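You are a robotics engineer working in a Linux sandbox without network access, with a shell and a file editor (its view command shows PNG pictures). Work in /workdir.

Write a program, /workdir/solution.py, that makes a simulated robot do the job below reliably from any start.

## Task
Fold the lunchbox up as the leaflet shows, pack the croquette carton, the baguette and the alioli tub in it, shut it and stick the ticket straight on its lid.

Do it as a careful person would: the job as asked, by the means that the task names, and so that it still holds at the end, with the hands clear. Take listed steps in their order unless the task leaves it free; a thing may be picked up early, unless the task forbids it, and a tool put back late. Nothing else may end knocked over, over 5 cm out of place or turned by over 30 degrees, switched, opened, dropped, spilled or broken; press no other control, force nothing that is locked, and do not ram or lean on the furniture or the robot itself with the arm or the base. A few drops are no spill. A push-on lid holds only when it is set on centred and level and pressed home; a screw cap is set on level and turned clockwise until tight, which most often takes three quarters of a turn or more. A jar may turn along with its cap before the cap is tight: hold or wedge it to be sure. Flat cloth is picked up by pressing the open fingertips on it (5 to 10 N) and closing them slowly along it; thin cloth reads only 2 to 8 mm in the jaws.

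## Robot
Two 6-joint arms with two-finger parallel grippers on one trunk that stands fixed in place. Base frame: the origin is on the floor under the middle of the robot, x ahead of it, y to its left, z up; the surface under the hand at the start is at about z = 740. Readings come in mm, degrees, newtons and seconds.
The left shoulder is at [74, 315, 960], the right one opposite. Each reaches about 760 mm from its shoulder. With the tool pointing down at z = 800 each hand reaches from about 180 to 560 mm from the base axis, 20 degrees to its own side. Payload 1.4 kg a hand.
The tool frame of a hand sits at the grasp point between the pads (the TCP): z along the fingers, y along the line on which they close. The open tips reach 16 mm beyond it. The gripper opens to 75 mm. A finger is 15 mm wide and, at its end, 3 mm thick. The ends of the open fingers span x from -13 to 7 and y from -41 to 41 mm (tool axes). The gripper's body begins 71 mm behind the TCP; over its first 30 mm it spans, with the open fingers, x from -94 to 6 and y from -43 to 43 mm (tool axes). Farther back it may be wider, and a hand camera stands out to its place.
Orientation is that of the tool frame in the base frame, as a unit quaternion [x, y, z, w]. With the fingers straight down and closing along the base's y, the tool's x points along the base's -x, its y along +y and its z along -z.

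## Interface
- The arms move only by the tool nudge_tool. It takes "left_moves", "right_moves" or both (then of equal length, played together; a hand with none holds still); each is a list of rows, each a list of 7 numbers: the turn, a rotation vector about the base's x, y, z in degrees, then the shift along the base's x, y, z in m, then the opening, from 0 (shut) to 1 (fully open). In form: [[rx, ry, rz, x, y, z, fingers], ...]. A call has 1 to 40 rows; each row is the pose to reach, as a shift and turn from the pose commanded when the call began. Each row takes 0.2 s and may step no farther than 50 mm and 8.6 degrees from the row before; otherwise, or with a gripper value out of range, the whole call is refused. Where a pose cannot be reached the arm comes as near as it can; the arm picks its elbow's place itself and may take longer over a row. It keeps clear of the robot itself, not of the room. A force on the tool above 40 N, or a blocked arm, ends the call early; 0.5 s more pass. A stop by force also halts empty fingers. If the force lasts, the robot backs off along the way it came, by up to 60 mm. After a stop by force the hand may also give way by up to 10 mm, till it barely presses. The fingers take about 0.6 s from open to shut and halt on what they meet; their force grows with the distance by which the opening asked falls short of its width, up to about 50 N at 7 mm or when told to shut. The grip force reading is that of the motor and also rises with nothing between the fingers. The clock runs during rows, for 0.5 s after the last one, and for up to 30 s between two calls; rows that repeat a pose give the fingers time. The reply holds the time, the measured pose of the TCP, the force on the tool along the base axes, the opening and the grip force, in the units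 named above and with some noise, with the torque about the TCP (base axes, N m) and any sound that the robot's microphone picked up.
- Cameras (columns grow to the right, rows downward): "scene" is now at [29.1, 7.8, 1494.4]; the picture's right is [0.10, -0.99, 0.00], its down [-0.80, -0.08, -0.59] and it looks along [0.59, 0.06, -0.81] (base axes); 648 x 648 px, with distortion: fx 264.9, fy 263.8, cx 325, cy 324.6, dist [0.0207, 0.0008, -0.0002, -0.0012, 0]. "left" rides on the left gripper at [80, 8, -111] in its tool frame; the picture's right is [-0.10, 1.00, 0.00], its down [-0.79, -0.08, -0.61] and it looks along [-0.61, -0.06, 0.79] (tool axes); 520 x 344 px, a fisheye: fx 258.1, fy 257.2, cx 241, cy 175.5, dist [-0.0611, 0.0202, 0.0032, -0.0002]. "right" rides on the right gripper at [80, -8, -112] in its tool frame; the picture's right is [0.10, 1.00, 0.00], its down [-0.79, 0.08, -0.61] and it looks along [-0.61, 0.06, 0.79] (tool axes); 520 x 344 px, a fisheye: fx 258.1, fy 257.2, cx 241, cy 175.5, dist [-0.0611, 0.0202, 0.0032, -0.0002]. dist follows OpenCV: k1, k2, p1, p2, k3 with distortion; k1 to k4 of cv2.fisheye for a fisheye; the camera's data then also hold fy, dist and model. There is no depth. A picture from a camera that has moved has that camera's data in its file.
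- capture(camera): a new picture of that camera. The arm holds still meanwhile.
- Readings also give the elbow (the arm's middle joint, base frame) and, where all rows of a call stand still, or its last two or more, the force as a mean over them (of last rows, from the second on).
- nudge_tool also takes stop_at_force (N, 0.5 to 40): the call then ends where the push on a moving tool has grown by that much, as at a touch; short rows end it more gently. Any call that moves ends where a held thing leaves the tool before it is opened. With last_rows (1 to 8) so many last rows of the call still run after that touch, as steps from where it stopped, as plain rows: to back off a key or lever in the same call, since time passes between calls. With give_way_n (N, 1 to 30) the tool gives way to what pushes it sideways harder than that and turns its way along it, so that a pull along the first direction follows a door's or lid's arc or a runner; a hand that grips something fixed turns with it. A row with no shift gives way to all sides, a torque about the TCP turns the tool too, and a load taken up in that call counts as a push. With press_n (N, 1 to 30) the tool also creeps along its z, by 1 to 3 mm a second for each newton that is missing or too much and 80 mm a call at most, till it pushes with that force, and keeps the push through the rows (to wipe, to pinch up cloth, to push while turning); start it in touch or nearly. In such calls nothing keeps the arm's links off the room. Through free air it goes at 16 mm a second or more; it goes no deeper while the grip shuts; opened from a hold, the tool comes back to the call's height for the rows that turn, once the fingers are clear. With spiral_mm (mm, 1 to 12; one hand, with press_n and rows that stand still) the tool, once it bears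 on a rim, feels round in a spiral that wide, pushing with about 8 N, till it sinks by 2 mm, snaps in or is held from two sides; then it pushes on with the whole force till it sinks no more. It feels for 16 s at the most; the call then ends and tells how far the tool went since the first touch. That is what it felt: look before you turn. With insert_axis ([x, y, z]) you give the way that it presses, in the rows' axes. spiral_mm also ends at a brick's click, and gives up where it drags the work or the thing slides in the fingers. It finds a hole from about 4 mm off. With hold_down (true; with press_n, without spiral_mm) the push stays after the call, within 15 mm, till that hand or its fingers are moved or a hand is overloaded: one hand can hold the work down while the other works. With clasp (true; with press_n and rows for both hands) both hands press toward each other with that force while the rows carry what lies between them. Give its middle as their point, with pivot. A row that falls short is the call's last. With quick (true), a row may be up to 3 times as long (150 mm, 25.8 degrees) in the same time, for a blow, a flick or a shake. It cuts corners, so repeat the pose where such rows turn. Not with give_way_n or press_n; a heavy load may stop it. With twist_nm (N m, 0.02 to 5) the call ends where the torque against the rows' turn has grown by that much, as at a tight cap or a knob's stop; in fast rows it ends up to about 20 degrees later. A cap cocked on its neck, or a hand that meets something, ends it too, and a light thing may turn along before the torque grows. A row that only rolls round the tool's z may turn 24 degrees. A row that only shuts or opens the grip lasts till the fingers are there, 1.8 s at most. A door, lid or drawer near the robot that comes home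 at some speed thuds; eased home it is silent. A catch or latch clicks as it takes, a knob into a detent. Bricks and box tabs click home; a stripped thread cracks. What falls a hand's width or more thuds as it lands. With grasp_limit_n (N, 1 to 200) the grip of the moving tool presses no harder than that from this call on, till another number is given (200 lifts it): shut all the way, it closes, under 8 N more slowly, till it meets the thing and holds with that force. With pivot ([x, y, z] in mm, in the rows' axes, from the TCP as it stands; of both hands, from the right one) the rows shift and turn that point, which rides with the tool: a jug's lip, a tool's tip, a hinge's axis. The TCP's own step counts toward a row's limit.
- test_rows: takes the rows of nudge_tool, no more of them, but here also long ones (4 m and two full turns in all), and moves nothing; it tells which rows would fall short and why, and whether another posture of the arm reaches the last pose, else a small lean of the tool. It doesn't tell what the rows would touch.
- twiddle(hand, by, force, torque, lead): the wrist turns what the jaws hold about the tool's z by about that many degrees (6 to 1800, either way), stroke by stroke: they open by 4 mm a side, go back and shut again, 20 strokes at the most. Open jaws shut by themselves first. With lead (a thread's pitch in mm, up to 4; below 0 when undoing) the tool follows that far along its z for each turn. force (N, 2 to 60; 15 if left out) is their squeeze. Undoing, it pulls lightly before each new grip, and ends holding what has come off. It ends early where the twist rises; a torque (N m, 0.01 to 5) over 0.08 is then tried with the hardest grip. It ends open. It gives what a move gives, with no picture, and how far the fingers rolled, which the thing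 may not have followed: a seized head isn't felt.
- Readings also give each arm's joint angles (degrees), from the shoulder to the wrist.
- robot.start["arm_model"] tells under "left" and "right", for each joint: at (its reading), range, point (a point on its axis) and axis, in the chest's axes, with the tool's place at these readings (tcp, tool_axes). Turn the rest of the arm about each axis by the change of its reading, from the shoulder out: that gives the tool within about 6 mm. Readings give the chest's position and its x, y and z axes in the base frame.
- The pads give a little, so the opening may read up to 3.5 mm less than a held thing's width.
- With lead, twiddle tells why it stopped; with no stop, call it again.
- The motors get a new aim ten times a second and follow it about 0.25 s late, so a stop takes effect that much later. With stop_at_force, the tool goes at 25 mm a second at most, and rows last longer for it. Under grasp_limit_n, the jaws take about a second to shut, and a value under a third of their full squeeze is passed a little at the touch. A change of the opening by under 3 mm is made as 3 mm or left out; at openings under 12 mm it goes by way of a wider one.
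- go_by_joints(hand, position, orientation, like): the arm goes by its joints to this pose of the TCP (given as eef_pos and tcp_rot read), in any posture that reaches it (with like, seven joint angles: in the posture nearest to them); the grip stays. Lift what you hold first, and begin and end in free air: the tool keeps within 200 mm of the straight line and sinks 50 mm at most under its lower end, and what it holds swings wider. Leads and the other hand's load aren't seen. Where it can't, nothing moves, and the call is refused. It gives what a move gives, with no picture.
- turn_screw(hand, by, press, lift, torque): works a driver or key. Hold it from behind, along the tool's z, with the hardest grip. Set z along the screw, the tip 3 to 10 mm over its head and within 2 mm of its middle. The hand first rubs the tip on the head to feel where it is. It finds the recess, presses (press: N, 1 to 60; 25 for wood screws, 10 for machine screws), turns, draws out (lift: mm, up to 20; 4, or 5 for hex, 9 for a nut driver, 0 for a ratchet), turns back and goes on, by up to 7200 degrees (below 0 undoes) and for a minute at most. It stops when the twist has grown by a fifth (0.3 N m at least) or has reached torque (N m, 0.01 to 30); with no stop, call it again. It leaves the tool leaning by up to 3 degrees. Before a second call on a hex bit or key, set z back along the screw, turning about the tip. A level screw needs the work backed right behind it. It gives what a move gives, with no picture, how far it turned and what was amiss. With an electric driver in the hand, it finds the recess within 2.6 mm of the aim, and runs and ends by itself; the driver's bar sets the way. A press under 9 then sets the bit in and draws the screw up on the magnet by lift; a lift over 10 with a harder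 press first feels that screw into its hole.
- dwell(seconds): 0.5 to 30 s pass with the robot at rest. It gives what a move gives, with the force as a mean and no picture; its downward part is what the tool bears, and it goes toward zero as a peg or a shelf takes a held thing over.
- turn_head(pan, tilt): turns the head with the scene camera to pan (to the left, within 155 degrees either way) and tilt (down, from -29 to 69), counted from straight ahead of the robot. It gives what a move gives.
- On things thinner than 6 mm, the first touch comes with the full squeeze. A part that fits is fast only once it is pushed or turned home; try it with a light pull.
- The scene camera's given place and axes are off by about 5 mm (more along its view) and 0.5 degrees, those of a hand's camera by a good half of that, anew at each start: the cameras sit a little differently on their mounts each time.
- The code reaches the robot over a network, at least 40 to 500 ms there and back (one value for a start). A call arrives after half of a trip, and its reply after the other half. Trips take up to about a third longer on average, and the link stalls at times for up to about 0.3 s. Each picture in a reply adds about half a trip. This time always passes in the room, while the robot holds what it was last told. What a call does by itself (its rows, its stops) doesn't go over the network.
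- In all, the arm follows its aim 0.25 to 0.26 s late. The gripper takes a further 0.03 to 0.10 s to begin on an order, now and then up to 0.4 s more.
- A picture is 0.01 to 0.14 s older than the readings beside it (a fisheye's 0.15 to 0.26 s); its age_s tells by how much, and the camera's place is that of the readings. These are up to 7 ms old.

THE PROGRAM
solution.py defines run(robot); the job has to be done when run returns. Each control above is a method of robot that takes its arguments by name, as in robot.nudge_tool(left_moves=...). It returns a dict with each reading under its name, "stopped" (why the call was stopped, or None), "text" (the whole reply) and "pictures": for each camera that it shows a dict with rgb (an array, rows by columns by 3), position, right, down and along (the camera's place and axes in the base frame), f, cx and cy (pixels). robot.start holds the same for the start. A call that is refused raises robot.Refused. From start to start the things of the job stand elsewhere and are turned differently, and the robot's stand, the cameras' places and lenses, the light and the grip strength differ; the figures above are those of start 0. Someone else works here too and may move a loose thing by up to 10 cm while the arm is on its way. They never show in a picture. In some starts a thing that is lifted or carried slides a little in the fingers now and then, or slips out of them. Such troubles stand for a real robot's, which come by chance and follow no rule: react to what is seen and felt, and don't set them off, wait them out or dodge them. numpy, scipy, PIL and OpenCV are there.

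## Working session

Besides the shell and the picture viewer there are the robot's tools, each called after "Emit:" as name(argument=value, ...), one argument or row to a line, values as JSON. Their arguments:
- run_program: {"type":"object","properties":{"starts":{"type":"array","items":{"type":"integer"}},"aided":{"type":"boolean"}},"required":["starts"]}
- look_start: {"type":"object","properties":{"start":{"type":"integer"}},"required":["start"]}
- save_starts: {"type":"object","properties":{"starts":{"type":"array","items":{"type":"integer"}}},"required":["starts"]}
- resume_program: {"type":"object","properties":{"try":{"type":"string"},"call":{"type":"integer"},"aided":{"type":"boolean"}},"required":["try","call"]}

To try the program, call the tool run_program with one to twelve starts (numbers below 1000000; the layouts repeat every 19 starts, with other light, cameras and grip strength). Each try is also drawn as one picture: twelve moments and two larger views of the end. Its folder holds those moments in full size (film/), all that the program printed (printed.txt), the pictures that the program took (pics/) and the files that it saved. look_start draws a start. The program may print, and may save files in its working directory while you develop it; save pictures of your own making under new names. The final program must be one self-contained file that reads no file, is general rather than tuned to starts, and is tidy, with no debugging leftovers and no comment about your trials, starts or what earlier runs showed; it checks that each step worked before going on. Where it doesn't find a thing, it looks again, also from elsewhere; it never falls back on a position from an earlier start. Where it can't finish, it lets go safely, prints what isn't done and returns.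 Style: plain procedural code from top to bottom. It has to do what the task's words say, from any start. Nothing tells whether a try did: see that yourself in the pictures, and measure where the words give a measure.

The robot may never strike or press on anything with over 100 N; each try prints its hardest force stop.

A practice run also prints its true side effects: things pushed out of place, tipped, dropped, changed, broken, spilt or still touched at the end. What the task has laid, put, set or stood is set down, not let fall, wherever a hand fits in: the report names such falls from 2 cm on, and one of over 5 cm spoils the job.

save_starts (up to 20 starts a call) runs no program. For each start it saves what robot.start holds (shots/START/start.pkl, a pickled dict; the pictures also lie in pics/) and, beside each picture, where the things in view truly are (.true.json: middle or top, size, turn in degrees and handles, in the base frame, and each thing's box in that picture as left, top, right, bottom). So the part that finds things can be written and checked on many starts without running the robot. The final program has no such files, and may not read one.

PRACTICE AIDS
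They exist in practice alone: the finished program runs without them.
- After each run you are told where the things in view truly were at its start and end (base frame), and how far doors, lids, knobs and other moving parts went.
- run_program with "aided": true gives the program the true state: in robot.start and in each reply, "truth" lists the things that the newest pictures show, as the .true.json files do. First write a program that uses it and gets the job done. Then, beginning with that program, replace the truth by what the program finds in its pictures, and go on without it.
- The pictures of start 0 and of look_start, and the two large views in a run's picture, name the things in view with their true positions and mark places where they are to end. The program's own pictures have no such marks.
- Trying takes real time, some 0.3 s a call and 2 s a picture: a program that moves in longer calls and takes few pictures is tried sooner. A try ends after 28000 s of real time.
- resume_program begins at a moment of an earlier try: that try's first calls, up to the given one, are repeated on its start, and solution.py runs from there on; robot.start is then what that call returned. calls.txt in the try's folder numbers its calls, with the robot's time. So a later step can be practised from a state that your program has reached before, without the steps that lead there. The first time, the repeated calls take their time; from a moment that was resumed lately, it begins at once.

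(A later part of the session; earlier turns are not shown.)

```bash
cd /workdir && cat steps.py
```

```text
SIDE = {"left": 1, "right": -1}
OTHER = {"left": "right", "right": "left"}


def go(hand, *ways, **options):
    if not move(**{hand: list(ways)}, **options):
        show("FAILED", hand)
        angles("failed", (hand, "scene"))
        raise RuntimeError("move failed")


def brace(hand, force, point):
    """With its next move, the other hand is told to bear this force."""
    arm = S[hand]
    wrench = np.r_[force, np.cross(point - goal_pose(hand)[0], force)]
    S["braced"] = {hand: [(arm["goal"] + push_offset(hand, arm["goal"], wrench) - SAG, arm["grip"])]}


def follow(hand, *ways, limit=5.0, stride=12.0, braced=False, **options):
    """Goes along the ways in short calls, and after each adds the push that it takes to keep the fingertip on them."""
    arm = S[hand]
    extra = arm.get("extra", np.zeros(3)) * np.any(arm["force"])
    for w in ways:
        (p0, R0), grip0, force0 = goal_pose(hand), arm["grip"], arm["force"][:3] - extra
        turn, force1 = rotvec(w["R"] @ R0.T), np.zeros(3) if w["force"] is None else w["force"]
        n = int(np.ceil(max(1, (np.linalg.norm(w["p"] - p0) + 38 * abs(w["grip"] - grip0)) / stride)))
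        for k in np.arange(1, n + 1) / n:
            part = dict(w, p=p0 + (w["p"] - p0) * k, R=rot(turn * k) @ R0, grip=grip0 + (w["grip"] - grip0) * k, force=force0 + (force1 - force0) * k + extra)
            if braced:
                brace(OTHER[hand], -part["force"], part["p"])
            go(hand, part, dict(part, rows=1), **options)
            p, _, points, axes = true_chain(hand, arm["q"])
            levers = cross(axes, p - points)
            extra = extra + 0.7 * np.linalg.solve(levers.T @ (levers / STIFFNESS[:, None]) / 1000, part["p"] - p)
            extra *= min(1, limit / max(np.linalg.norm(extra), 1e-6))
            arm["extra"] = extra
            if S.get("verbose"):
                print("      f", tb(p), (p - part["p"]) @ S["box"][1], (arm["force"][:3]) @ S["box"][1], S["last"][hand + "_finger_gap"])


def sin(a):
    return np.sin(np.radians(a))


def cos(a):
    return np.cos(np.radians(a))


def gap_of(hand, expected):
    if S.get("dry"):
        S[hand]["grip"] = expected / 75
        return expected
    return S["last"][hand + "_finger_gap"] + 2


def eased(hand, p, R):
    """The tool's attitude leant toward the shoulder as far as it takes to reach p."""
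    axis = unit(np.cross(vec(0, 0, 1), S[hand]["points"][0] - p))
    for lean in range(0, 61, 4):
        q, miss = solve(hand, p, rot(lean * axis) @ R, S[hand]["goal"])
        if miss < 1 and q[3] < 78:
            break
    return rot(lean * axis) @ R


def hover(hand, p, R=None, grip=None, speed=250):
    return way(p, eased(hand, p, goal_pose(hand)[1] if R is None else R), grip, speed=speed)


def park(hand):
    p = goal_pose(hand)[0]
    go(hand, hover(hand, vec(p[0], p[1], max(p[2], 890))), way(vec(280, SIDE[hand] * 340, 960), rot([0, -5, 0]) @ DOWN, speed=250))


def land(hand, p, R, grip, height=110):
    go(hand, hover(hand, p + [0, 0, height], R, grip), way(p + [0, 0, 12], R, speed=120))
    settle(hand)
    go(hand, way(p, speed=15))


def lift(hand, height=130, R=None):
    p = goal_pose(hand)[0]
    go(hand, way(p + [0, 0, 15], speed=50), hover(hand, vec(p[0], p[1], TABLE + height), R))


def drag(hand, x, y, yaw, u=0.0):
    """Slides the blank under two fingertips."""
    R = held(180)
    land(hand, at(u, 0, 3), R, 1)
    go(hand, way(force=[0, 0, -10], rows=3))
    p0, R0 = tip_pose(hand)
    turn = rot([0, 0, yaw]) @ S["box"][1].T
    goal = vec(x, y, TABLE) + turn @ (p0 - S["box"][0])
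    goal[2] = TABLE + 3
    shift = goal - p0
    go(hand, way(force=vec(0, 0, -10) + 5 * unit(shift)), way(goal, turn @ R, force=vec(0, 0, -10) + 5 * unit(shift), speed=50), way(force=[0, 0, -8]))
    show("dragged", hand)
    S["box"] = (vec(x, y, TABLE), rot([0, 0, yaw]))
    lift(hand)
    relocate((hand,))


def relax(hand):
    S[hand].update(goal=S[hand]["q"].copy(), force=np.zeros(6))
    send({hand: [(S[hand]["q"].copy(), S[hand]["grip"])] * 2})


def anchor(hand, u, v, swing=0, gap=40, press=18, camera=180, tilt=0):
    R = held(camera, swing, tilt)
    p = at(u, v, 3 + 4 * sin(swing) + gap / 2 * abs(sin(tilt)))
    go(hand, hover(hand, p + [0, 0, 100], R, gap / 75), way(p + [0, 0, 12], R, speed=120), way(p, speed=20), way(force=[0, 0, -press], rows=3), grasp_limit_n=200)


def check(tag, hand):
    show(tag, hand)
    angles(tag, (hand,))


def find_edge(hand, p, R, push):
    """Lands beside a flat flap and slides the fingertip along the table against its edge."""
    land(hand, p - 10 * unit(push), R, 1)
    go(hand, way(force=[0, 0, -3], rows=2), way(p, force=push - [0, 0, 1.5], speed=20), way(force=push - [0, 0, 1.5], rows=2))
    show("edge", hand)


def pad_way(s, u, reach, height, force, gap=75, lean=6, pitch=0, finger=1, **options):
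    """The outer (finger=1) or inner fingertip at a place of side s; force is (inward, upward)."""
    R = held(180, pitch, -s * lean)
    p = at(u, s * reach, height) - finger * s * gap / 2 * R[:, 1]
    return way(p, R, gap / 75, along(0, -s * force[0], force[1]), lever=finger * s * gap / 2, **options)


def step_place():
    drag("right", 325, 0, 0)


def fold_back_ear(hand):
    s = SIDE[hand]
    park(hand)
    anchor(OTHER[hand], 85, -s * 58, 0, 10, tilt=s * 8)

    def on(angle, radius, force, **options):
        S["folds"][hand + " back ear"] = angle
        lift_off = 3.0 * (angle > 80)
        return pad_way(s, 88, 99.8 + radius * cos(angle) + lift_off * sin(angle), radius * sin(angle) - 2 * lift_off * min(0, cos(angle)), force, speed=35, **options)

    w = on(0, 54.7, (0, 0))
    find_edge(hand, w["p"], w["R"], along(0, -6 * s, 0))
    go(hand, *[on(angle, 56.7, (push, 0)) for angle, push in ((8, 6), (20, 5.4), (35, 4.8), (50, 3.5), (63, 2), (75, 1))])
    check("up", hand)
    go(hand, on(100, 42, (0.5, 0), gap=60, lean=12), on(125, 40, (0.5, -0.5), gap=40, lean=20), on(150, 40, (0.5, -2), gap=30, lean=26), on(175, 40, (0, -7), gap=25, lean=28))
    check("flat", hand)
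    go(hand, on(140, 40, (0, 0), gap=30, lean=24), way(on(110, 90, (0, 0), gap=40, lean=15)["p"], speed=100))
    S["folds"][hand + " back ear"] = 92
    lift(OTHER[hand])
    relocate((hand,))


def step_back_ears():
    for hand in HANDS:
        fold_back_ear(hand)


def set_angle(fold, angle):
    return max(0.36 * angle, 0.55 * (angle - 8))


def on_ear(hand, angle, grip=None, press=0.0, moment=0.0, **options):
    """The hand on its back ear, with the back wall at that angle."""
    a, b = 33, 30
    S["folds"]["back"] = angle
    p = at(61.5 + a * cos(angle) - b * sin(angle), SIDE[hand] * 99.3, 1.5 + a * sin(angle) + b * cos(angle))
    return way(p, held(180, angle - S[hand]["lag"]), grip, vec(0, 0, -press), torque=along(0, -moment, 0), **options)


def grip_ear(hand, angle, lag):
    S[hand]["lag"] = lag
    w = on_ear(hand, angle)
    go(hand, hover(hand, w["p"] - 90 * w["R"][:, 2], w["R"], 0.6), way(w["p"] - 40 * w["R"][:, 2], w["R"]))
    settle(hand)
    go(hand, on_ear(hand, angle, speed=60), way(grip=0, rows=5), grasp_limit_n=200)
    check("gripped", hand)


def turn_wall(hand, top, rest, press=3.0):
    start = S["folds"].get("back", 0)
    return [on_ear(hand, a, None, press, WALL_SPRING * (a - max(rest, set_angle("back", a))), speed=70) for a in np.linspace(start, top, 2 + int(abs(top - start) / 8))[1:]]


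def leave_ear(hand):
    p, R = goal_pose(hand)
    go(hand, way(grip=0.4, rows=3), way(p + along(-20, 0, 45)), hover(hand, at(-35, SIDE[hand] * 150, 170), held(180, 25)))


WALL_SPRING = 0.006


def step_back_wall():
    go("left", hover("left", at(-35, 150, 170), held(180, 25)))
    grip_ear("right", 0, 4)
    go("right", *turn_wall("right", 58, 0))
    check("top", "right")
    grip_ear("left", 58, 36)
    S["box"] = (vec(395, 0, TABLE), np.eye(3))
    move(**{hand: [on_ear(hand, 58, None, 2, 0.1, speed=70)] for hand in HANDS})
    check("carried", "left")
    leave_ear("right")
    go("left", *turn_wall("left", 90, 0))
    check("top", "left")
    go("left", *turn_wall("left", 38, 38, 2))
    leave_ear("left")
    relocate(("left",))


def pinch(hand, hinge, outward, length, camera, top, swing, first):
    """One fingertip stands by the hinge, the other squeezes the flap's edge, and the hand tips over the standing one."""
    rest = S["folds"].get("front", 0)
    inset, out = 7 + length * (1 - cos(rest)), along(*outward, 0)
    sign = np.sign(out @ held(camera)[:, 1])
    foot = at(*hinge, 3) - inset * out

    def standing(tilt, gap, grip=None, press=20, **options):
        turn = swing * max(0, tilt - 10) / (top - 10)
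        R = held(camera, turn, sign * tilt)
        return way(foot + sign * gap / 2 * R[:, 1] + [0, 0, 4 * sin(turn)], R, grip, vec(0, 0, -press), lever=-sign * gap / 2, **options)

    start = -1.5 if rest < 5 else 0.5
    w = standing(start, 75)
    land(hand, w["p"], w["R"], 1, 110 if first else 45)
    go(hand, standing(start, 75, rows=4))
    go(hand, standing(start, 70, 0, rows=6), grasp_limit_n=12 if rest < 5 else 8)
    gap = gap_of(hand, 70)
    show("shut", hand)
    p, R = tip_pose(hand)
    foot[:2] += 0.7 * (p - sign * gap / 2 * R[:, 1] - foot)[:2]
    tilts = [t for t in (-0.5, 0.5, 1.5, 3, 5, 7.5, *np.arange(11, top, 4.5), top) if t > start + (rest >= 5) * 4]
    for low, high, squeeze in ((-5, 13, 12 if rest < 5 else 8), (13, 25, 8), (25, 90, 6)):
        ways = [standing(t, gap - inset * (1 - cos(t)) - inset * np.tan(np.radians(rest + 8)) * sin(t)) for t in tilts if low < t <= high]
        if ways:
            go(hand, *ways, grasp_limit_n=squeeze)
    check("top", hand)


def let_go(hand, R):
    relax(hand)
    p = tip_pose(hand)[0]
    move(**{hand: [way(p + [0, 0, 3], grip=1, rows=3)]}, grasp_limit_n=200)
    go(hand, way(p + [-3, 0, 30], R, 1, speed=80))


def step_front_lift():
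    park("right")
    for count, (top, swing) in enumerate(((24, 0), (38, 10), (38, 24))):
        pinch("left", (-61.5, 84), (-1, 0), 63, 90, top, swing, count == 0)
        if count < 2:
            let_go("left", held(90, 5, 15))
            relocate(("left",))
    S["folds"]["front"] = 60


def step_front_crease():
    radius = 42.0

    def on_wall(angle, lean, gap=None, press=0.0, moment=0.0, inward=0.0, swing=30, **options):
        R = held(270, swing, lean)
        S["folds"]["front"] = angle
        p = at(-61.5 - radius * cos(angle), -46, 1.5 + radius * sin(angle))
        if gap is not None and gap < 70:
            p = p - (gap / 2 - 1.5) * R[:, 1] * np.sign(R[:, 1] @ along(-1, 0, 0))
        return way(p, R, None if gap is None else gap / 75, along(inward, 0, -press), torque=along(0, moment, 0), lever=np.sign(R[:, 1] @ along(-1, 0, 0)) * (gap or 0) / 2, **options)

    w = on_wall(60, -26, 75)
    go("right", way(w["p"] + [0, 0, 90], w["R"], 1), way(w["p"] + [0, 0, 35]))
    settle("right")
    go("right", way(w["p"], speed=60))
    check("down", "right")
    go("right", way(grip=0, rows=6), grasp_limit_n=200)
    check("gripped", "right")
    relax("left")
    p, R = tip_pose("left")
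    move(left=[way(p + [0, 0, 3], grip=1, rows=3)], grasp_limit_n=200)
    go("left", way(p + [-3, 20, 30], held(90, 30, 33), 1, speed=80), way(p + [0, 80, 90], held(100, 25, 15)))
    go("left", hover("left", at(-10, 190, 150), held(180, 10)))
    S["box"] = (vec(368, 0, TABLE), np.eye(3))
    go("right", on_wall(75, -15, None, 2, 0.2, -1, speed=50))
    check("carried", "right")
    hold_base("left")
    ways = []
    for angle in (90, 105, 120, 132):
        torque = WALL_SPRING * (angle - set_angle("front", angle))
        press = torque / 0.09 + max(0, angle - 100) / 5
        ways.append(on_wall(angle, angle - 90, None, press, torque + press * radius / 1000 * cos(angle), speed=60))
    go("right", *ways)
    check("stroke", "right")
    p, R = tip_pose("right")
    lean = np.degrees(np.arcsin(abs(R[2, 1])))
    radius = (p[2] - TABLE - 1.5) / cos(lean)
    S["box"][0][0] += 0.5 * (p[0] + 61.5 - radius * sin(lean) - S["box"][0][0])
    print("lean", lean, "radius", radius, "box", S["box"][0])
    angle = 90 + lean
    go("right", on_wall(angle, lean, 3, 11, 0, 3, rows=2), on_wall(angle + 4, lean - 4, 12, 11, 0, 3, rows=3))
    check("open", "right")
    for angle, lean, gap, inward in ((140, 16, 24, 3), (155, 5, 32, 3), (178, -4, 38, 0)):
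        go("right", on_wall(angle, lean, gap, 13, 0, inward, 25, speed=40))
        check("down", "right")
    go("right", on_wall(150, 0, 40, 6, 0, 1, 25, speed=60), on_wall(120, 0, 44, 1, 0, 1, 25, speed=60), on_wall(85, 0, 44, 0, 0, 0, 25, speed=60))
    go("right", way(goal_pose("right")[0] + [-10, -10, 70], speed=100))
    S["folds"]["front"] = 79
    relocate(("right",))


def fold_front_ear(hand):
    s = SIDE[hand]
    R = held(180 - 80 * s, 10)

    def on(angle, radius, gap, push=1.5, behind=20, **options):
        S["folds"][hand + " front ear"] = max(0, angle)
        p = at(-61.5 + radius * sin(angle) - 8 * cos(angle) - gap / 2, s * (99.8 + radius * cos(angle) + behind), 45)
        return way(p, R, gap / 75, push * along(cos(angle), -s * sin(angle), 0), **{"speed": 45, **options})

    w = on(-25, 30, 0, 0)
    go(hand, hover(hand, w["p"] + [0, 0, 70], R, 0), way(w["p"] + [0, 0, 25], R))
    settle(hand)
    go(hand, way(w["p"], speed=60), on(10, 30, 0), on(35, 30, 22), on(60, 30, 40), on(90, 30, 48, behind=17), on(120, 30, 48, behind=12), on(140, 38, 44, behind=6))
    check("swept", hand)
    S["folds"][hand + " front ear"] = 175
    p = at(-60, s * 72, 45)
    go(hand, way(p + along(6, 0, 0), grip=0.35, rows=2), way(p, grip=0, rows=5), grasp_limit_n=25)
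    check("clamped", hand)
    S["folds"][hand + " front ear"] = 92
    go(hand, way(p + along(8, 0, 0), grip=0.5, rows=3), way(p + along(10, s * 10, 35), speed=80), way(p + along(10, s * 60, 70), held(180 - 50 * s, 10)), grasp_limit_n=200)


def side_point(outer, curl, length):
    """Where a point of the inner wall is, as (distance from the box's middle, height)."""
    return (103.2 + 63.1 * cos(outer) + 6.8 * cos(outer + curl / 2) + length * cos(outer + curl),
            1.5 + 63.1 * sin(outer) + 6.8 * sin(outer + curl / 2) + length * sin(outer + curl))


def on_side(hand, outer, curl, length, force, u=0, **options):
    S["folds"].update({hand + " outer": outer, hand + " top": curl / 2, hand + " inner": curl / 2})
    reach, height = side_point(outer, curl, length)
    return pad_way(SIDE[hand], u, reach + 1.5 * sin(outer + curl), height - 1.5 * cos(outer + curl), force, **{"speed": 45, **options})


def raise_side(hand):
    s = SIDE[hand]
    w = on_side(hand, 0, 0, 59.2, (0, 0), pitch=8)
    find_edge(hand, w["p"], w["R"], along(0, -6 * s, 0))
    go(hand, *[on_side(hand, outer, curl, 61.2, (push, 0), pitch=8) for outer, curl, push in ((3, 3, 6), (9, 9, 5.4), (18, 18, 4.5), (28, 28, 3.5), (38, 36, 2.5), (50, 40, 2))])
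    check("up", hand)
    go(hand, on_side(hand, 64, 42, 45, (2, 0), pitch=8), on_side(hand, 76, 42, 42, (2, 0), pitch=8))
    check("up", hand)
    w = on_side(hand, 38, 14, 61, (0, 0), pitch=8, speed=100)
    go(hand, on_side(hand, 55, 25, 50, (0, 0), pitch=8, speed=100), w, way(w["p"] + along(0, s * 10, 50)))
    S["folds"].update({hand + " outer": 38, hand + " top": 7, hand + " inner": 7})


def roll_side(hand):
    outer, curl = S["folds"][hand + " outer"], S["folds"][hand + " top"] + S["folds"][hand + " inner"]
    s, common = SIDE[hand], dict(pitch=42, finger=-1, u=14)
    w = on_side(hand, outer, curl, 26, (0, 0), gap=0, lean=18, **common)
    p = w["p"] + along(0, s * 42, 0)
    go(hand, hover(hand, p + [0, 0, 70], w["R"], 0), way(p, w["R"], speed=100))
    settle(hand)
    S["verbose"] = False
    follow(hand, on_side(hand, 55, curl + 6, 28, (1, 0), gap=0, lean=18, **common), on_side(hand, 72, 28, 30, (1.5, 0), gap=0, lean=14, **common), on_side(hand, 88, 40, 32, (2, -1), gap=20, lean=8, **common))
    check3("up", hand)
    follow(hand, on_side(hand, 90, 65, 33, (1, -2), gap=45, lean=3, **common), on_side(hand, 90, 90, 34, (0, -3), gap=60, lean=0, **common))
    check3("level", hand)
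    follow(hand, on_side(hand, 90, 115, 35, (0, -4), gap=54, lean=0, **common), on_side(hand, 90, 140, 36, (0, -4), gap=38, lean=0, **common))
    check3("down", hand)


def latch_side(hand):
    s, common = SIDE[hand], dict(pitch=42, finger=-1, u=14)
    follow(hand, on_side(hand, 90, 150, 44, (0, -3), gap=36, lean=0, **common), on_side(hand, 90, 158, 52, (0, -3), gap=32, lean=0, **common))
    check3("near", hand)
    for attempt in range(4):
        w = on_side(hand, 90, 180, 50, (0, -1), gap=10, lean=0, rows=5, **common)
        go(hand, dict(w, grip=0), way(force=[0, 0, -1], rows=4), grasp_limit_n=200)
        check3("squeezed %.0f" % S["last"][hand + "_grasp_force"], hand)
        gap = gap_of(hand, 10)
        if gap < 13:
            break
        go(hand, way(grip=(gap + 2) / 75, force=[0, 0, -3], rows=4))
        check("eased", hand)
    S["clicks"] = 0
    move(**{hand: [way(grip=0, force=[0, 0, -6], rows=4)]}, grasp_limit_n=8)
    for press in (15, 21):
        move(**{hand: [way(grip=0, force=[0, 0, -press], torque=along(0, -0.04 * press, 0), rows=4)]})
        check3("pressed %.0f" % S["last"][hand + "_grasp_force"], hand)
    relax(hand)
    move(**{hand: [way(grip=0.4, rows=3)]}, grasp_limit_n=200)
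    go(hand, way(w["p"] + along(-25, 0, 75), grip=0.4))
    relocate((hand,))
    if S["clicks"] < 2 or True:
        R, p = held(180, 22), at(-12, s * 99.8, 68)
        go(hand, way(p + [0, 0, 20], R, 0), way(p + [0, 0, 5]))
        settle(hand)
        go(hand, way(p, speed=15), way(force=[0, 0, -12], rows=2), way(force=[0, 0, -28], rows=4))
        check3("tip press", hand)
        go(hand, way(rows=3), way(p + along(-15, 0, 40), held(180, 25)))
        relocate((hand,))


def check3(tag, hand):
    show(tag, hand)
    angles(tag, (hand, OTHER[hand]))


def hold_base(hand):
    anchor(hand, 20, SIDE[hand] * 55, 10, 10, 14, tilt=-SIDE[hand] * 8)


def swap_anchor(hand):
    lift(OTHER[hand])
    go(OTHER[hand], hover(OTHER[hand], at(-30, SIDE[OTHER[hand]] * 190, 150), held(180, 10)))
    hold_base(hand)


def step_front_ears():
    fold_front_ear("right")
    relocate(("right",))
    swap_anchor("right")
    fold_front_ear("left")
    relocate(("left",))


def step_raise_sides():
    raise_side("left")
    relocate(("left",))
    swap_anchor("left")
    raise_side("right")
    relocate(("right",))
    lift("left")
    go("right", hover("right", at(-30, -200, 170), held(180, 30)))


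def step_hold_walls():
    go("left", hover("left", at(-45, 160, 170), held(180, 30)))
    grip_ear("right", S["folds"]["back"], 36)
    go("right", *turn_wall("right", 89, 0, 6))
    check("held", "right")
    rest = S["folds"]["front"]

    def on_front(angle, grip=None, press=0.0, **options):
        S["folds"]["front"] = angle
        p = at(-61.5, 99.3, 1.5) + S["box"][1] @ rot([0, angle - 90, 0]) @ vec(73.5, 0, 9.5)
        return way(p, held(180, 125 - angle), grip, along(0.3 * press, 0, -press), **options)

    w = on_front(rest)
    go("left", hover("left", w["p"] + along(-25, 0, 85), w["R"], 0.4), way(w["p"] + along(-15, 0, 45), w["R"]))
    settle("left")
    go("left", on_front(rest, speed=60), way(grip=0, rows=6), grasp_limit_n=5)
    check3("light", "left")
    for angle, press in ((rest + 3, 2), (rest + 7, 3), (90, 4)):
        go("left", on_front(angle, None, press, speed=20))
        check3("drag", "left")
    go("left", on_front(90, 0, 4, rows=3), grasp_limit_n=200)
    check3("tight", "left")
    leave_ear("right")
    check3("alone", "left")


def step_right_roll():
    roll_side("right")


def step_right_latch():
    latch_side("right")


def step_left_roll():
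    p = at(-5, -99.8, 30)
    go("right", hover("right", p + along(-10, 0, 70), held(180, 30), 0.5), way(p, speed=60), way(grip=0, rows=4), way(force=[0, 0, -6], rows=2), grasp_limit_n=30)
    relax("left")
    p = tip_pose("left")[0]
    move(left=[way(grip=0.4, rows=3)])
    go("left", way(p + along(-15, 0, 40), speed=80), way(p + along(-25, 0, 100)), hover("left", at(-30, 200, 170), held(180, 30)))
    check3("left off", "left")
    relocate(("left",))
    roll_side("left")
    latch_side("left")
    relax("right")
    p = tip_pose("right")[0]
    move(right=[way(grip=0.5, rows=3)])
    go("right", way(p + along(-10, 0, 80)))
    move(**{hand: [hover(hand, at(-60, SIDE[hand] * 200, 200), held(180, 20))] for hand in HANDS})
    check3("done", "left")


STEPS = [step_place, step_back_ears, step_back_wall, step_front_lift, step_front_crease, step_front_ears, step_raise_sides, step_hold_walls, step_right_roll, step_right_latch, step_left_roll]
```

```bash
cd /workdir && cat pack.py lid.py dbg.py build.py cal5.py
```

```text
FOODS = {"baguette": dict(size=(129, 41, 31), grip=3.5, tip=9, place=(32, -16), lean=15),
         "croquette carton": dict(size=(110, 52, 32), grip=7, tip=21, place=(-17, -28), lean=-3),
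         "alioli tub": dict(size=(56, 56, 43), grip=7, tip=30, place=(-12, 57), lean=0)}


def bearing(hand, p):
    d = S[hand]["points"][0] - p
    return np.degrees(np.arctan2(d[1], d[0])) % 360


def facing(hand, p, turn, swing=0.0, tilt=0.0):
    """The tool at p with its camera turned by so much from the direction of its shoulder."""
    return rot([0, 0, bearing(hand, p) + turn - 180]) @ rot([tilt, 0, 0]) @ rot([0, -swing, 0]) @ DOWN


def turn_of(hand, p, R):
    camera = np.cross(R[:, 1], [0, 0, -1])
    return (np.degrees(np.arctan2(camera[1], camera[0])) - bearing(hand, p) + 180) % 360 - 180


def reachable(hand, p, R):
    q, miss = solve(hand, p, R, vec(180 - bearing(hand, p), 30, 90, 20, 90, 0))
    return miss < 1 and q[2] > 28 and abs(q[3]) < 82 and abs(q[5]) < 110


def travel(hand, p, R, grip=None, speed=220):
    """Ways to a pose that turn the wrist the way round that its range allows."""
    p0, R0 = goal_pose(hand)
    turn0, turn1 = turn_of(hand, p0, R0), turn_of(hand, p, R)
    lean0, lean1 = facing(hand, p0, turn0).T @ R0, facing(hand, p, turn1).T @ R
    ways = []
    for k in np.linspace(0, 1, 5)[1:]:
        between = p0 + (p - p0) * k
        ways.append(hover(hand, between, facing(hand, between, turn0 + (turn1 - turn0) * k) @ rot(k * rotvec(lean1 @ lean0.T)) @ lean0, grip, speed))
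    return ways


def grasps(name, x, y, yaw):
    p = vec(x, y, TABLE + FOODS[name]["tip"])
    turns = [0] if name == "alioli tub" else [(yaw + k - bearing("left", p) + 180) % 360 - 180 for k in (0, 180)]
    for swing in range(12, 49, 6):
        for turn in sorted(turns, key=abs):
            R = facing("left", p, turn, swing)
            tip = p + [0, 0, 4 * sin(swing)] + 9 * sin(swing) * unit(R[:, 2] * [1, 1, 0])
            if reachable("left", tip, R) and reachable("left", tip - 45 * R[:, 2] + [0, 0, 25], R):
                yield tip, R, swing


def shut_gently(hand, limit):
    for _ in range(6):
        before = S["last"][hand + "_finger_gap"]
        go(hand, way(grip=0, rows=4), grasp_limit_n=limit)
        if before - S["last"][hand + "_finger_gap"] < 1:
            break
    return gap_of(hand, 45)


def pick(name, tip, R):
    food = FOODS[name]
    go("left", *travel("left", vec(*(tip - 60 * R[:, 2])[:2], TABLE + 130), R, 1), way(tip - 45 * R[:, 2] + [0, 0, 25], R))
    settle("left")
    go("left", way(tip - 20 * R[:, 2], speed=60))
    settle("left")
    go("left", way(tip, speed=30))
    settle("left")
    shut_gently("left", food["grip"])
    check("gripped %.1f" % S["last"]["left_grasp_force"], "left")
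    S["in hand"] = tip_pose("left")
    go("left", way(tip + [0, 0, 25], speed=40), hover("left", vec(*(tip - 40 * R[:, 2])[:2], TABLE + 120), speed=100))
    check("lifted", "left")


def set_down(name, centre, R, swing):
    food = FOODS[name]
    tip = centre + [0, 0, food["tip"] + 4 * sin(swing)] + 9 * sin(swing) * unit(R[:, 2] - R[:, 1] * 0 - vec(0, 0, R[2, 2])) * [0, 1, 0]
    go("left", *travel("left", vec(*tip[:2], TABLE + 120), R, speed=150), way(tip + [0, 0, 68], speed=80))
    settle("left")
    check("above", "left")
    follow("left", way(tip + [0, 0, 1], R, 0, speed=30), limit=2, stride=18)
    check("down", "left")
    gap = gap_of("left", food["size"][1])
    move(left=[way(grip=(gap + 4) / 75, rows=3)])
    go("left", way(tip - 25 * R[:, 2], speed=30), way(tip - 75 * R[:, 2], speed=80), way(vec(*(tip - 75 * R[:, 2])[:2], TABLE + 130)))
    check("left", "left")


def drag_nearer(name, x, y, yaw):
    p = vec(x, y, TABLE + FOODS[name]["size"][2] + 3)
    turn = (yaw + 90 - bearing("left", p) + 90) % 180 - 90
    R = next(R for R in (facing("left", p, turn, swing) for swing in range(24, 61, 6)) if reachable("left", p + [0, 0, 40], R))
    go("left", *travel("left", p + [0, 0, 80], R, 0.65), way(p + [0, 0, 15], R))
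    settle("left")
    go("left", way(p, speed=20), way(force=[0, 0, -3], rows=3))
    check("on top", "left")
    pull = vec(cos(bearing("left", p)), sin(bearing("left", p)), 0)
    go("left", way(force=1.5 * pull - [0, 0, 3]), way(p + 110 * pull, force=1.5 * pull - [0, 0, 3], speed=50))
    check("dragged", "left")
    go("left", way(rows=2), way(p + 110 * pull + [0, 0, 90]))


def pack(name):
    food = FOODS[name]
    for attempt in range(4):
        go("left", *travel("left", vec(230, 470, 960), held(200, 10)))
        x, y, yaw = spot(name)
        options = list(grasps(name, x, y, yaw))
        if not options:
            drag_nearer(name, x, y, yaw)
            continue
        tip, R, swing = options[0]
        pick(name, tip, R)
        if gap_of("left", 45) < 25:
            continue
        if swing > 30:
            set_down(name, at(-10, 225, 0), held(90, swing), swing)
            continue
        go("left", *travel("left", at(-15, 215, 120), held(90, swing), speed=150))
        set_down(name, at(*food["place"], 3), held(90, swing, food["lean"]), swing)
        go("left", way(at(-20, 200, 150)))
        return


def step_pack():
    park("right")
    for name in FOODS:
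        pack(name)
        relocate(("left",))
        foods()


STEPS += [step_pack]


def lid_pose(hand):
    return held(180 - 90 * SIDE[hand], {"left": 74, "right": 56}[hand])


def on_lid(hand, v, forward=0.0, gap=None, **options):
    """The hand beside the upright lid, its front fingertip so far ahead of the lid's middle plane."""
    height = {"left": 110, "right": 132}[hand]
    lean = S["folds"]["back"] + S["folds"].get("lid", 0) - 90
    u = 62 - (height - 64.5) * sin(lean) - forward + (gap or 0) / 2
    return way(at(u, SIDE[hand] * v, height), lid_pose(hand), None if gap is None else gap / 75, **options)


def clamp_lid(hand):
    w = on_lid(hand, 175, 20, 40)
    go(hand, *travel(hand, w["p"] + [0, 0, 40], held(180 - 90 * SIDE[hand], 35), 0.55), w)
    settle(hand)
    go(hand, on_lid(hand, 68, 20, 40, speed=70))
    settle(hand)
    go(hand, way(grip=0, rows=5), grasp_limit_n=200)
    check("clamped", hand)


def fold_wing(hand):
    s = SIDE[hand]

    def on(angle, radius, gap, push):
        S["folds"][hand + " wing"] = max(angle, 0)
        force = -push * along(cos(angle), s * sin(angle), 0)
        return on_lid(hand, 91.7 + radius * cos(angle) + 2 * sin(angle), radius * sin(angle) - 2 * cos(angle), gap, force=force, speed=45, lever=gap / 2 * np.sign(lid_pose(hand)[:, 1] @ along(-1, 0, 0)))

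    w = on_lid(hand, 175, -22, 0)
    if np.linalg.norm(goal_pose(hand)[0] - w["p"]) > 60:
        go(hand, *travel(hand, w["p"] + [0, 0, 40], held(180 - 90 * s, 35), 0))
    go(hand, w, on_lid(hand, 122, -22, 0, speed=80))
    settle(hand)
    follow(hand, on(0, 30, 0, 0.5), on(25, 31, 0, 2), on(50, 32, 18, 2.5), on(75, 33, 44, 3), braced=True)
    check3("half", hand)
    follow(hand, on(100, 34, 46, 3), on(125, 35, 40, 3.5), on(145, 36, 28, 3.5), braced=True)
    check3("swept", hand)
    brace(OTHER[hand], np.zeros(3), w["p"])
    S["folds"][hand + " wing"] = 175
    go(hand, on_lid(hand, 58, 4, 0, rows=6), grasp_limit_n=200)
    check3("clamped", hand)


def leave_lid(hand):
    relax(hand)
    move(**{hand: [on_lid(hand, 62, 34, 44, rows=4)]})
    if S["folds"].get(hand + " wing", 0) > 20:
        S["folds"][hand + " wing"] = 92
    go(hand, on_lid(hand, 100, 36, 50, speed=60), on_lid(hand, 175, 25, 50, speed=100))


def step_wings():
    clamp_lid("left")
    fold_wing("right")
    leave_lid("left")
    fold_wing("left")
    leave_lid("right")
    relocate(("right",))


def on_tuck(lid, tuck, radius, lean, gap=None, force=(0, 0), **options):
    """The right hand's front fingertip on the tuck flap; without a gap, its back fingertip lies on the lid."""
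    S["folds"].update(lid=lid, tuck=max(tuck, 0))
    knee = vec(62 - 120 * sin(lid), 64.5 + 120 * cos(lid))
    tip = knee + radius * vec(-sin(lid + tuck), cos(lid + tuck)) + 1.5 * vec(cos(lid + tuck), sin(lid + tuck))
    if gap is None:
        gap = (1.5 + (knee - tip) @ vec(cos(lid), sin(lid))) / cos(lid - lean)
    R = held(270, 15, -lean)
    p = at(tip[0] + gap / 2 * cos(lean), -35, tip[1] + gap / 2 * sin(lean))
    return way(p, R, gap / 75, along(force[0], 0, force[1]), lever=gap / 2 * np.sign(R[:, 1] @ along(-1, 0, 0)), **{"speed": 45, **options})


def step_tuck():
    lid = S["folds"]["back"] + S["folds"].get("lid", 0) - 90
    w = on_tuck(lid, 0, 30, -8, 0)
    p = w["p"] + along(22, 0, 0)
    go("right", way(at(70, -190, 230), held(270, 35), 0), way(p + along(0, -80, 10), w["R"]), way(p, speed=80))
    settle("right")
    follow("right", *[on_tuck(lid, f, r, lean, gap, (-push * cos(f), -push * sin(f))) for f, r, lean, gap, push in
                      ((0, 30, -8, 0, 0.5), (25, 32, -6, 0, 2.5), (50, 34, -3, 14, 3.5), (75, 36, 0, 42, 4))], braced=True)
    check3("half", "right")
    follow("right", *[on_tuck(lid, f, 38, 0, gap, (-push * cos(f), -push * sin(f))) for f, gap, push in ((92, 46, 4.5), (106, 42, 5))], braced=True)
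    check3("creased", "right")
    S["lean"] = lid


def step_shut():
    S["folds"]["lid"] = S["lean"] + 90 - S["folds"]["back"]
    leave_lid("left")
    go("left", way(at(0, 230, 170), held(110, 40)))
    check3("alone", "right")
    for lid, force in ((15, (1, -5)), (30, (1, -5)), (45, (1, -4)), (58, (1, -3)), (70, (1, -3))):
        follow("right", on_tuck(lid, 112, 38, 0.42 * lid, None, force))
        check3("lid %d" % lid, "right")

    def on_top(lid, lean, gap, press):
        S["folds"].update(lid=lid, tuck=92)
        R = held(270, 15, -lean)
        p = at(62 - 86 * sin(lid) + 1.5 * cos(lid) - gap / 2 * cos(lean), -35, 64.5 + 86 * cos(lid) + 1.5 * sin(lid) - gap / 2 * sin(lean))
        return way(p, R, gap / 75, vec(0, 0, -press), lever=-gap / 2 * np.sign(R[:, 1] @ along(-1, 0, 0)), speed=45)

    follow("right", on_top(71, 26, 66, 3), on_top(80, 20, 66, 4), on_top(90, 14, 66, 5))
    check3("down", "right")
    go("right", on_top(90, 14, 66, 12), dict(on_top(90, 14, 66, 12), rows=3))
    check3("pressed", "right")
    go("right", way(rows=3), way(goal_pose("right")[0] + [0, 0, 25], speed=40), way(at(-20, -130, 190), held(250, 25)))
    S["robot"].dwell(seconds=3)
    check3("shut", "right")


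STEPS += [step_wings, step_tuck, step_shut]


import pickle, base64
np.set_printoptions(precision=1, suppress=True, linewidth=200)
A=np.array
SHORT={'right front ear':'right front ear','left front ear':'left front ear','right back ear':'right back ear','left back ear':'left back ear','front wall':'front','back wall':'back','right outer wall':'right outer','left outer wall':'left outer','right wall top':'right top','left wall top':'left top','right inner wall':'right inner','left inner wall':'left inner','lid':'lid','tuck flap':'tuck','right lid wing':'right wing','left lid wing':'left wing'}
PIV={'lunchbox front wall':(-61.5,0),'lunchbox back wall':(61.5,0),'lunchbox left outer wall':(0,103.2),'lunchbox right outer wall':(0,-103.2)}
def tb(p): return (p-S['box'][0])@S['box'][1]
def show(tag,*hands):
    for h in hands or HANDS:
        p,R=tip_pose(h); g,Rg=goal_pose(h)
        print(tag,'t=%.0f'%S['last']['time'],h[0],'tip',tb(p),'err',(p-g)@S['box'][1],'rot %.1f'%np.linalg.norm(rotvec(R@Rg.T)),'F',(A(S['last'][h+'_contact_force'])@S['box'][1]).round(),'M',(100*A(S['last'][h+'_moment'])@S['box'][1]).round(),'gap',S['last'][h+'_finger_gap'])
def truth_box(T):
    if 'lunchbox' not in T: return None
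    b=T['lunchbox']; c=A(b['centre'][:2]); yaw=b['yaw']+90
    yaw=(yaw+90)%180-90
    P=[(0,0)]+[PIV[n] for n in PIV if n in T]; Q=[c]+[T[n]['pivot'][:2] for n in PIV if n in T]
    P=A(P,float);Q=A(Q,float)
    f=lambda x:np.r_[(P@rot([0,0,x[2]])[:2,:2].T+x[:2]-Q).ravel(),(x[2]-yaw)*1.0]
    return least_squares(f,np.r_[c,yaw]).x
def angles(tag,cams=('scene',)):
    a={};T={}
    for c in cams:
        picture(c); T.update({t['name']:t for t in S['truth'] or []})
    for t in T.values():
        if 'now' in t: a[SHORT[t['name'][9:]]]=round(t['now'])
    x=truth_box(T); S['T']=T
    print('  ##',tag,'#%d'%S['calls'],x if x is not None else '','tilt %d'%T['lunchbox']['tilt'] if x is not None and T['lunchbox']['tilt'] else '',' '.join(f"{''.join(w[0] for w in k.split()).upper() if ' ' in k else k}={v}" for k,v in sorted(a.items()) if v!=0))
    return a
def relocate(cams=('scene',)):
    a=angles('at',cams); x=truth_box(S['T'])
    if x is not None: S['box']=(vec(x[0],x[1],740),rot([0,0,x[2]]))
    S['folds'].update(a)
    if x is not None and S['T']['lunchbox']['tilt']>6: raise RuntimeError('tipped')
class Counting:
    def __init__(s,r): s.r=r; s.start=r.start; s.Refused=r.Refused
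    def __getattr__(s,n):
        f=getattr(s.r,n)
        def g(**k):
            S['calls']+=1
            return f(**k)
        return g
def run(robot):
    S['calls']=0
    if STATE:
        S.update(pickle.loads(base64.b64decode(STATE))); S.update(robot=Counting(robot),last=robot.start)
    else:
        setup(Counting(robot)); S['folds']={}
        for h in HANDS: S[h]['cal']=A(CAL5[h]); S[h]['cal'][17]+=1
    for i in range(FIRST,min(LAST+1,len(STEPS))):
        print('=====',i,STEPS[i].__name__,'call',S['calls'])
        relocate()
        STEPS[i]()
        pickle.dump({k:v for k,v in S.items() if k not in('robot','last','log','truth','T')},open('ckpt_%d.pkl'%(i+1),'wb'))
    relocate()
def spot(name):
    angles('spot',('scene',))
    if name not in S['T']: angles('spot',('left',))
    t=S['T'][name]; return t['centre'][0],t['centre'][1],t['yaw']
def foods():
    yaw=rotvec(S['box'][1])[2]
    print('   foods',*[f"| {n[:4]} {tb(A(S['T'][n]['centre'],float))} yaw {(S['T'][n]['yaw']-yaw)%180-90:.0f} tilt {S['T'][n]['tilt']}" for n in FOODS if n in S['T']])
import sys,glob,base64,pickle
# build.py FIRST LAST [RUN]
first,last=int(sys.argv[1]),int(sys.argv[2]); state=''
if first:
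    f=glob.glob('runs/%03d_*/ckpt_%d.pkl'%(int(sys.argv[3]),first))[0]; b=open(f,'rb').read(); state=base64.b64encode(b).decode()
    print('resume',f.split('/')[1],'call',pickle.loads(b)['calls'])
s=''.join(open(f).read() for f in ('core.py','model.py','steps.py','pack.py','lid.py','cal5.py','dbg.py'))
open('solution.py','w').write(s+f'\nFIRST,LAST,STATE={first},{last},"{state}"\n')
CAL5={'left': [-0.15, 1.06, -0.16, -0.38, 0.13, 3.33, -0.26, -0.28, 0.04, 0.02, -0.83, -2.88, 0.82, -0.44, 0.02, -0.23, -0.99, 6.71], 'right': [0.22, -0.67, 0.65, 3.33, 1.01, -0.71, -0.15, 0.13, 0.1, -0.94, -1.53, -3.58, -1.44, -0.01, 0.02, 15.82, 4.6, -0.01]}
```

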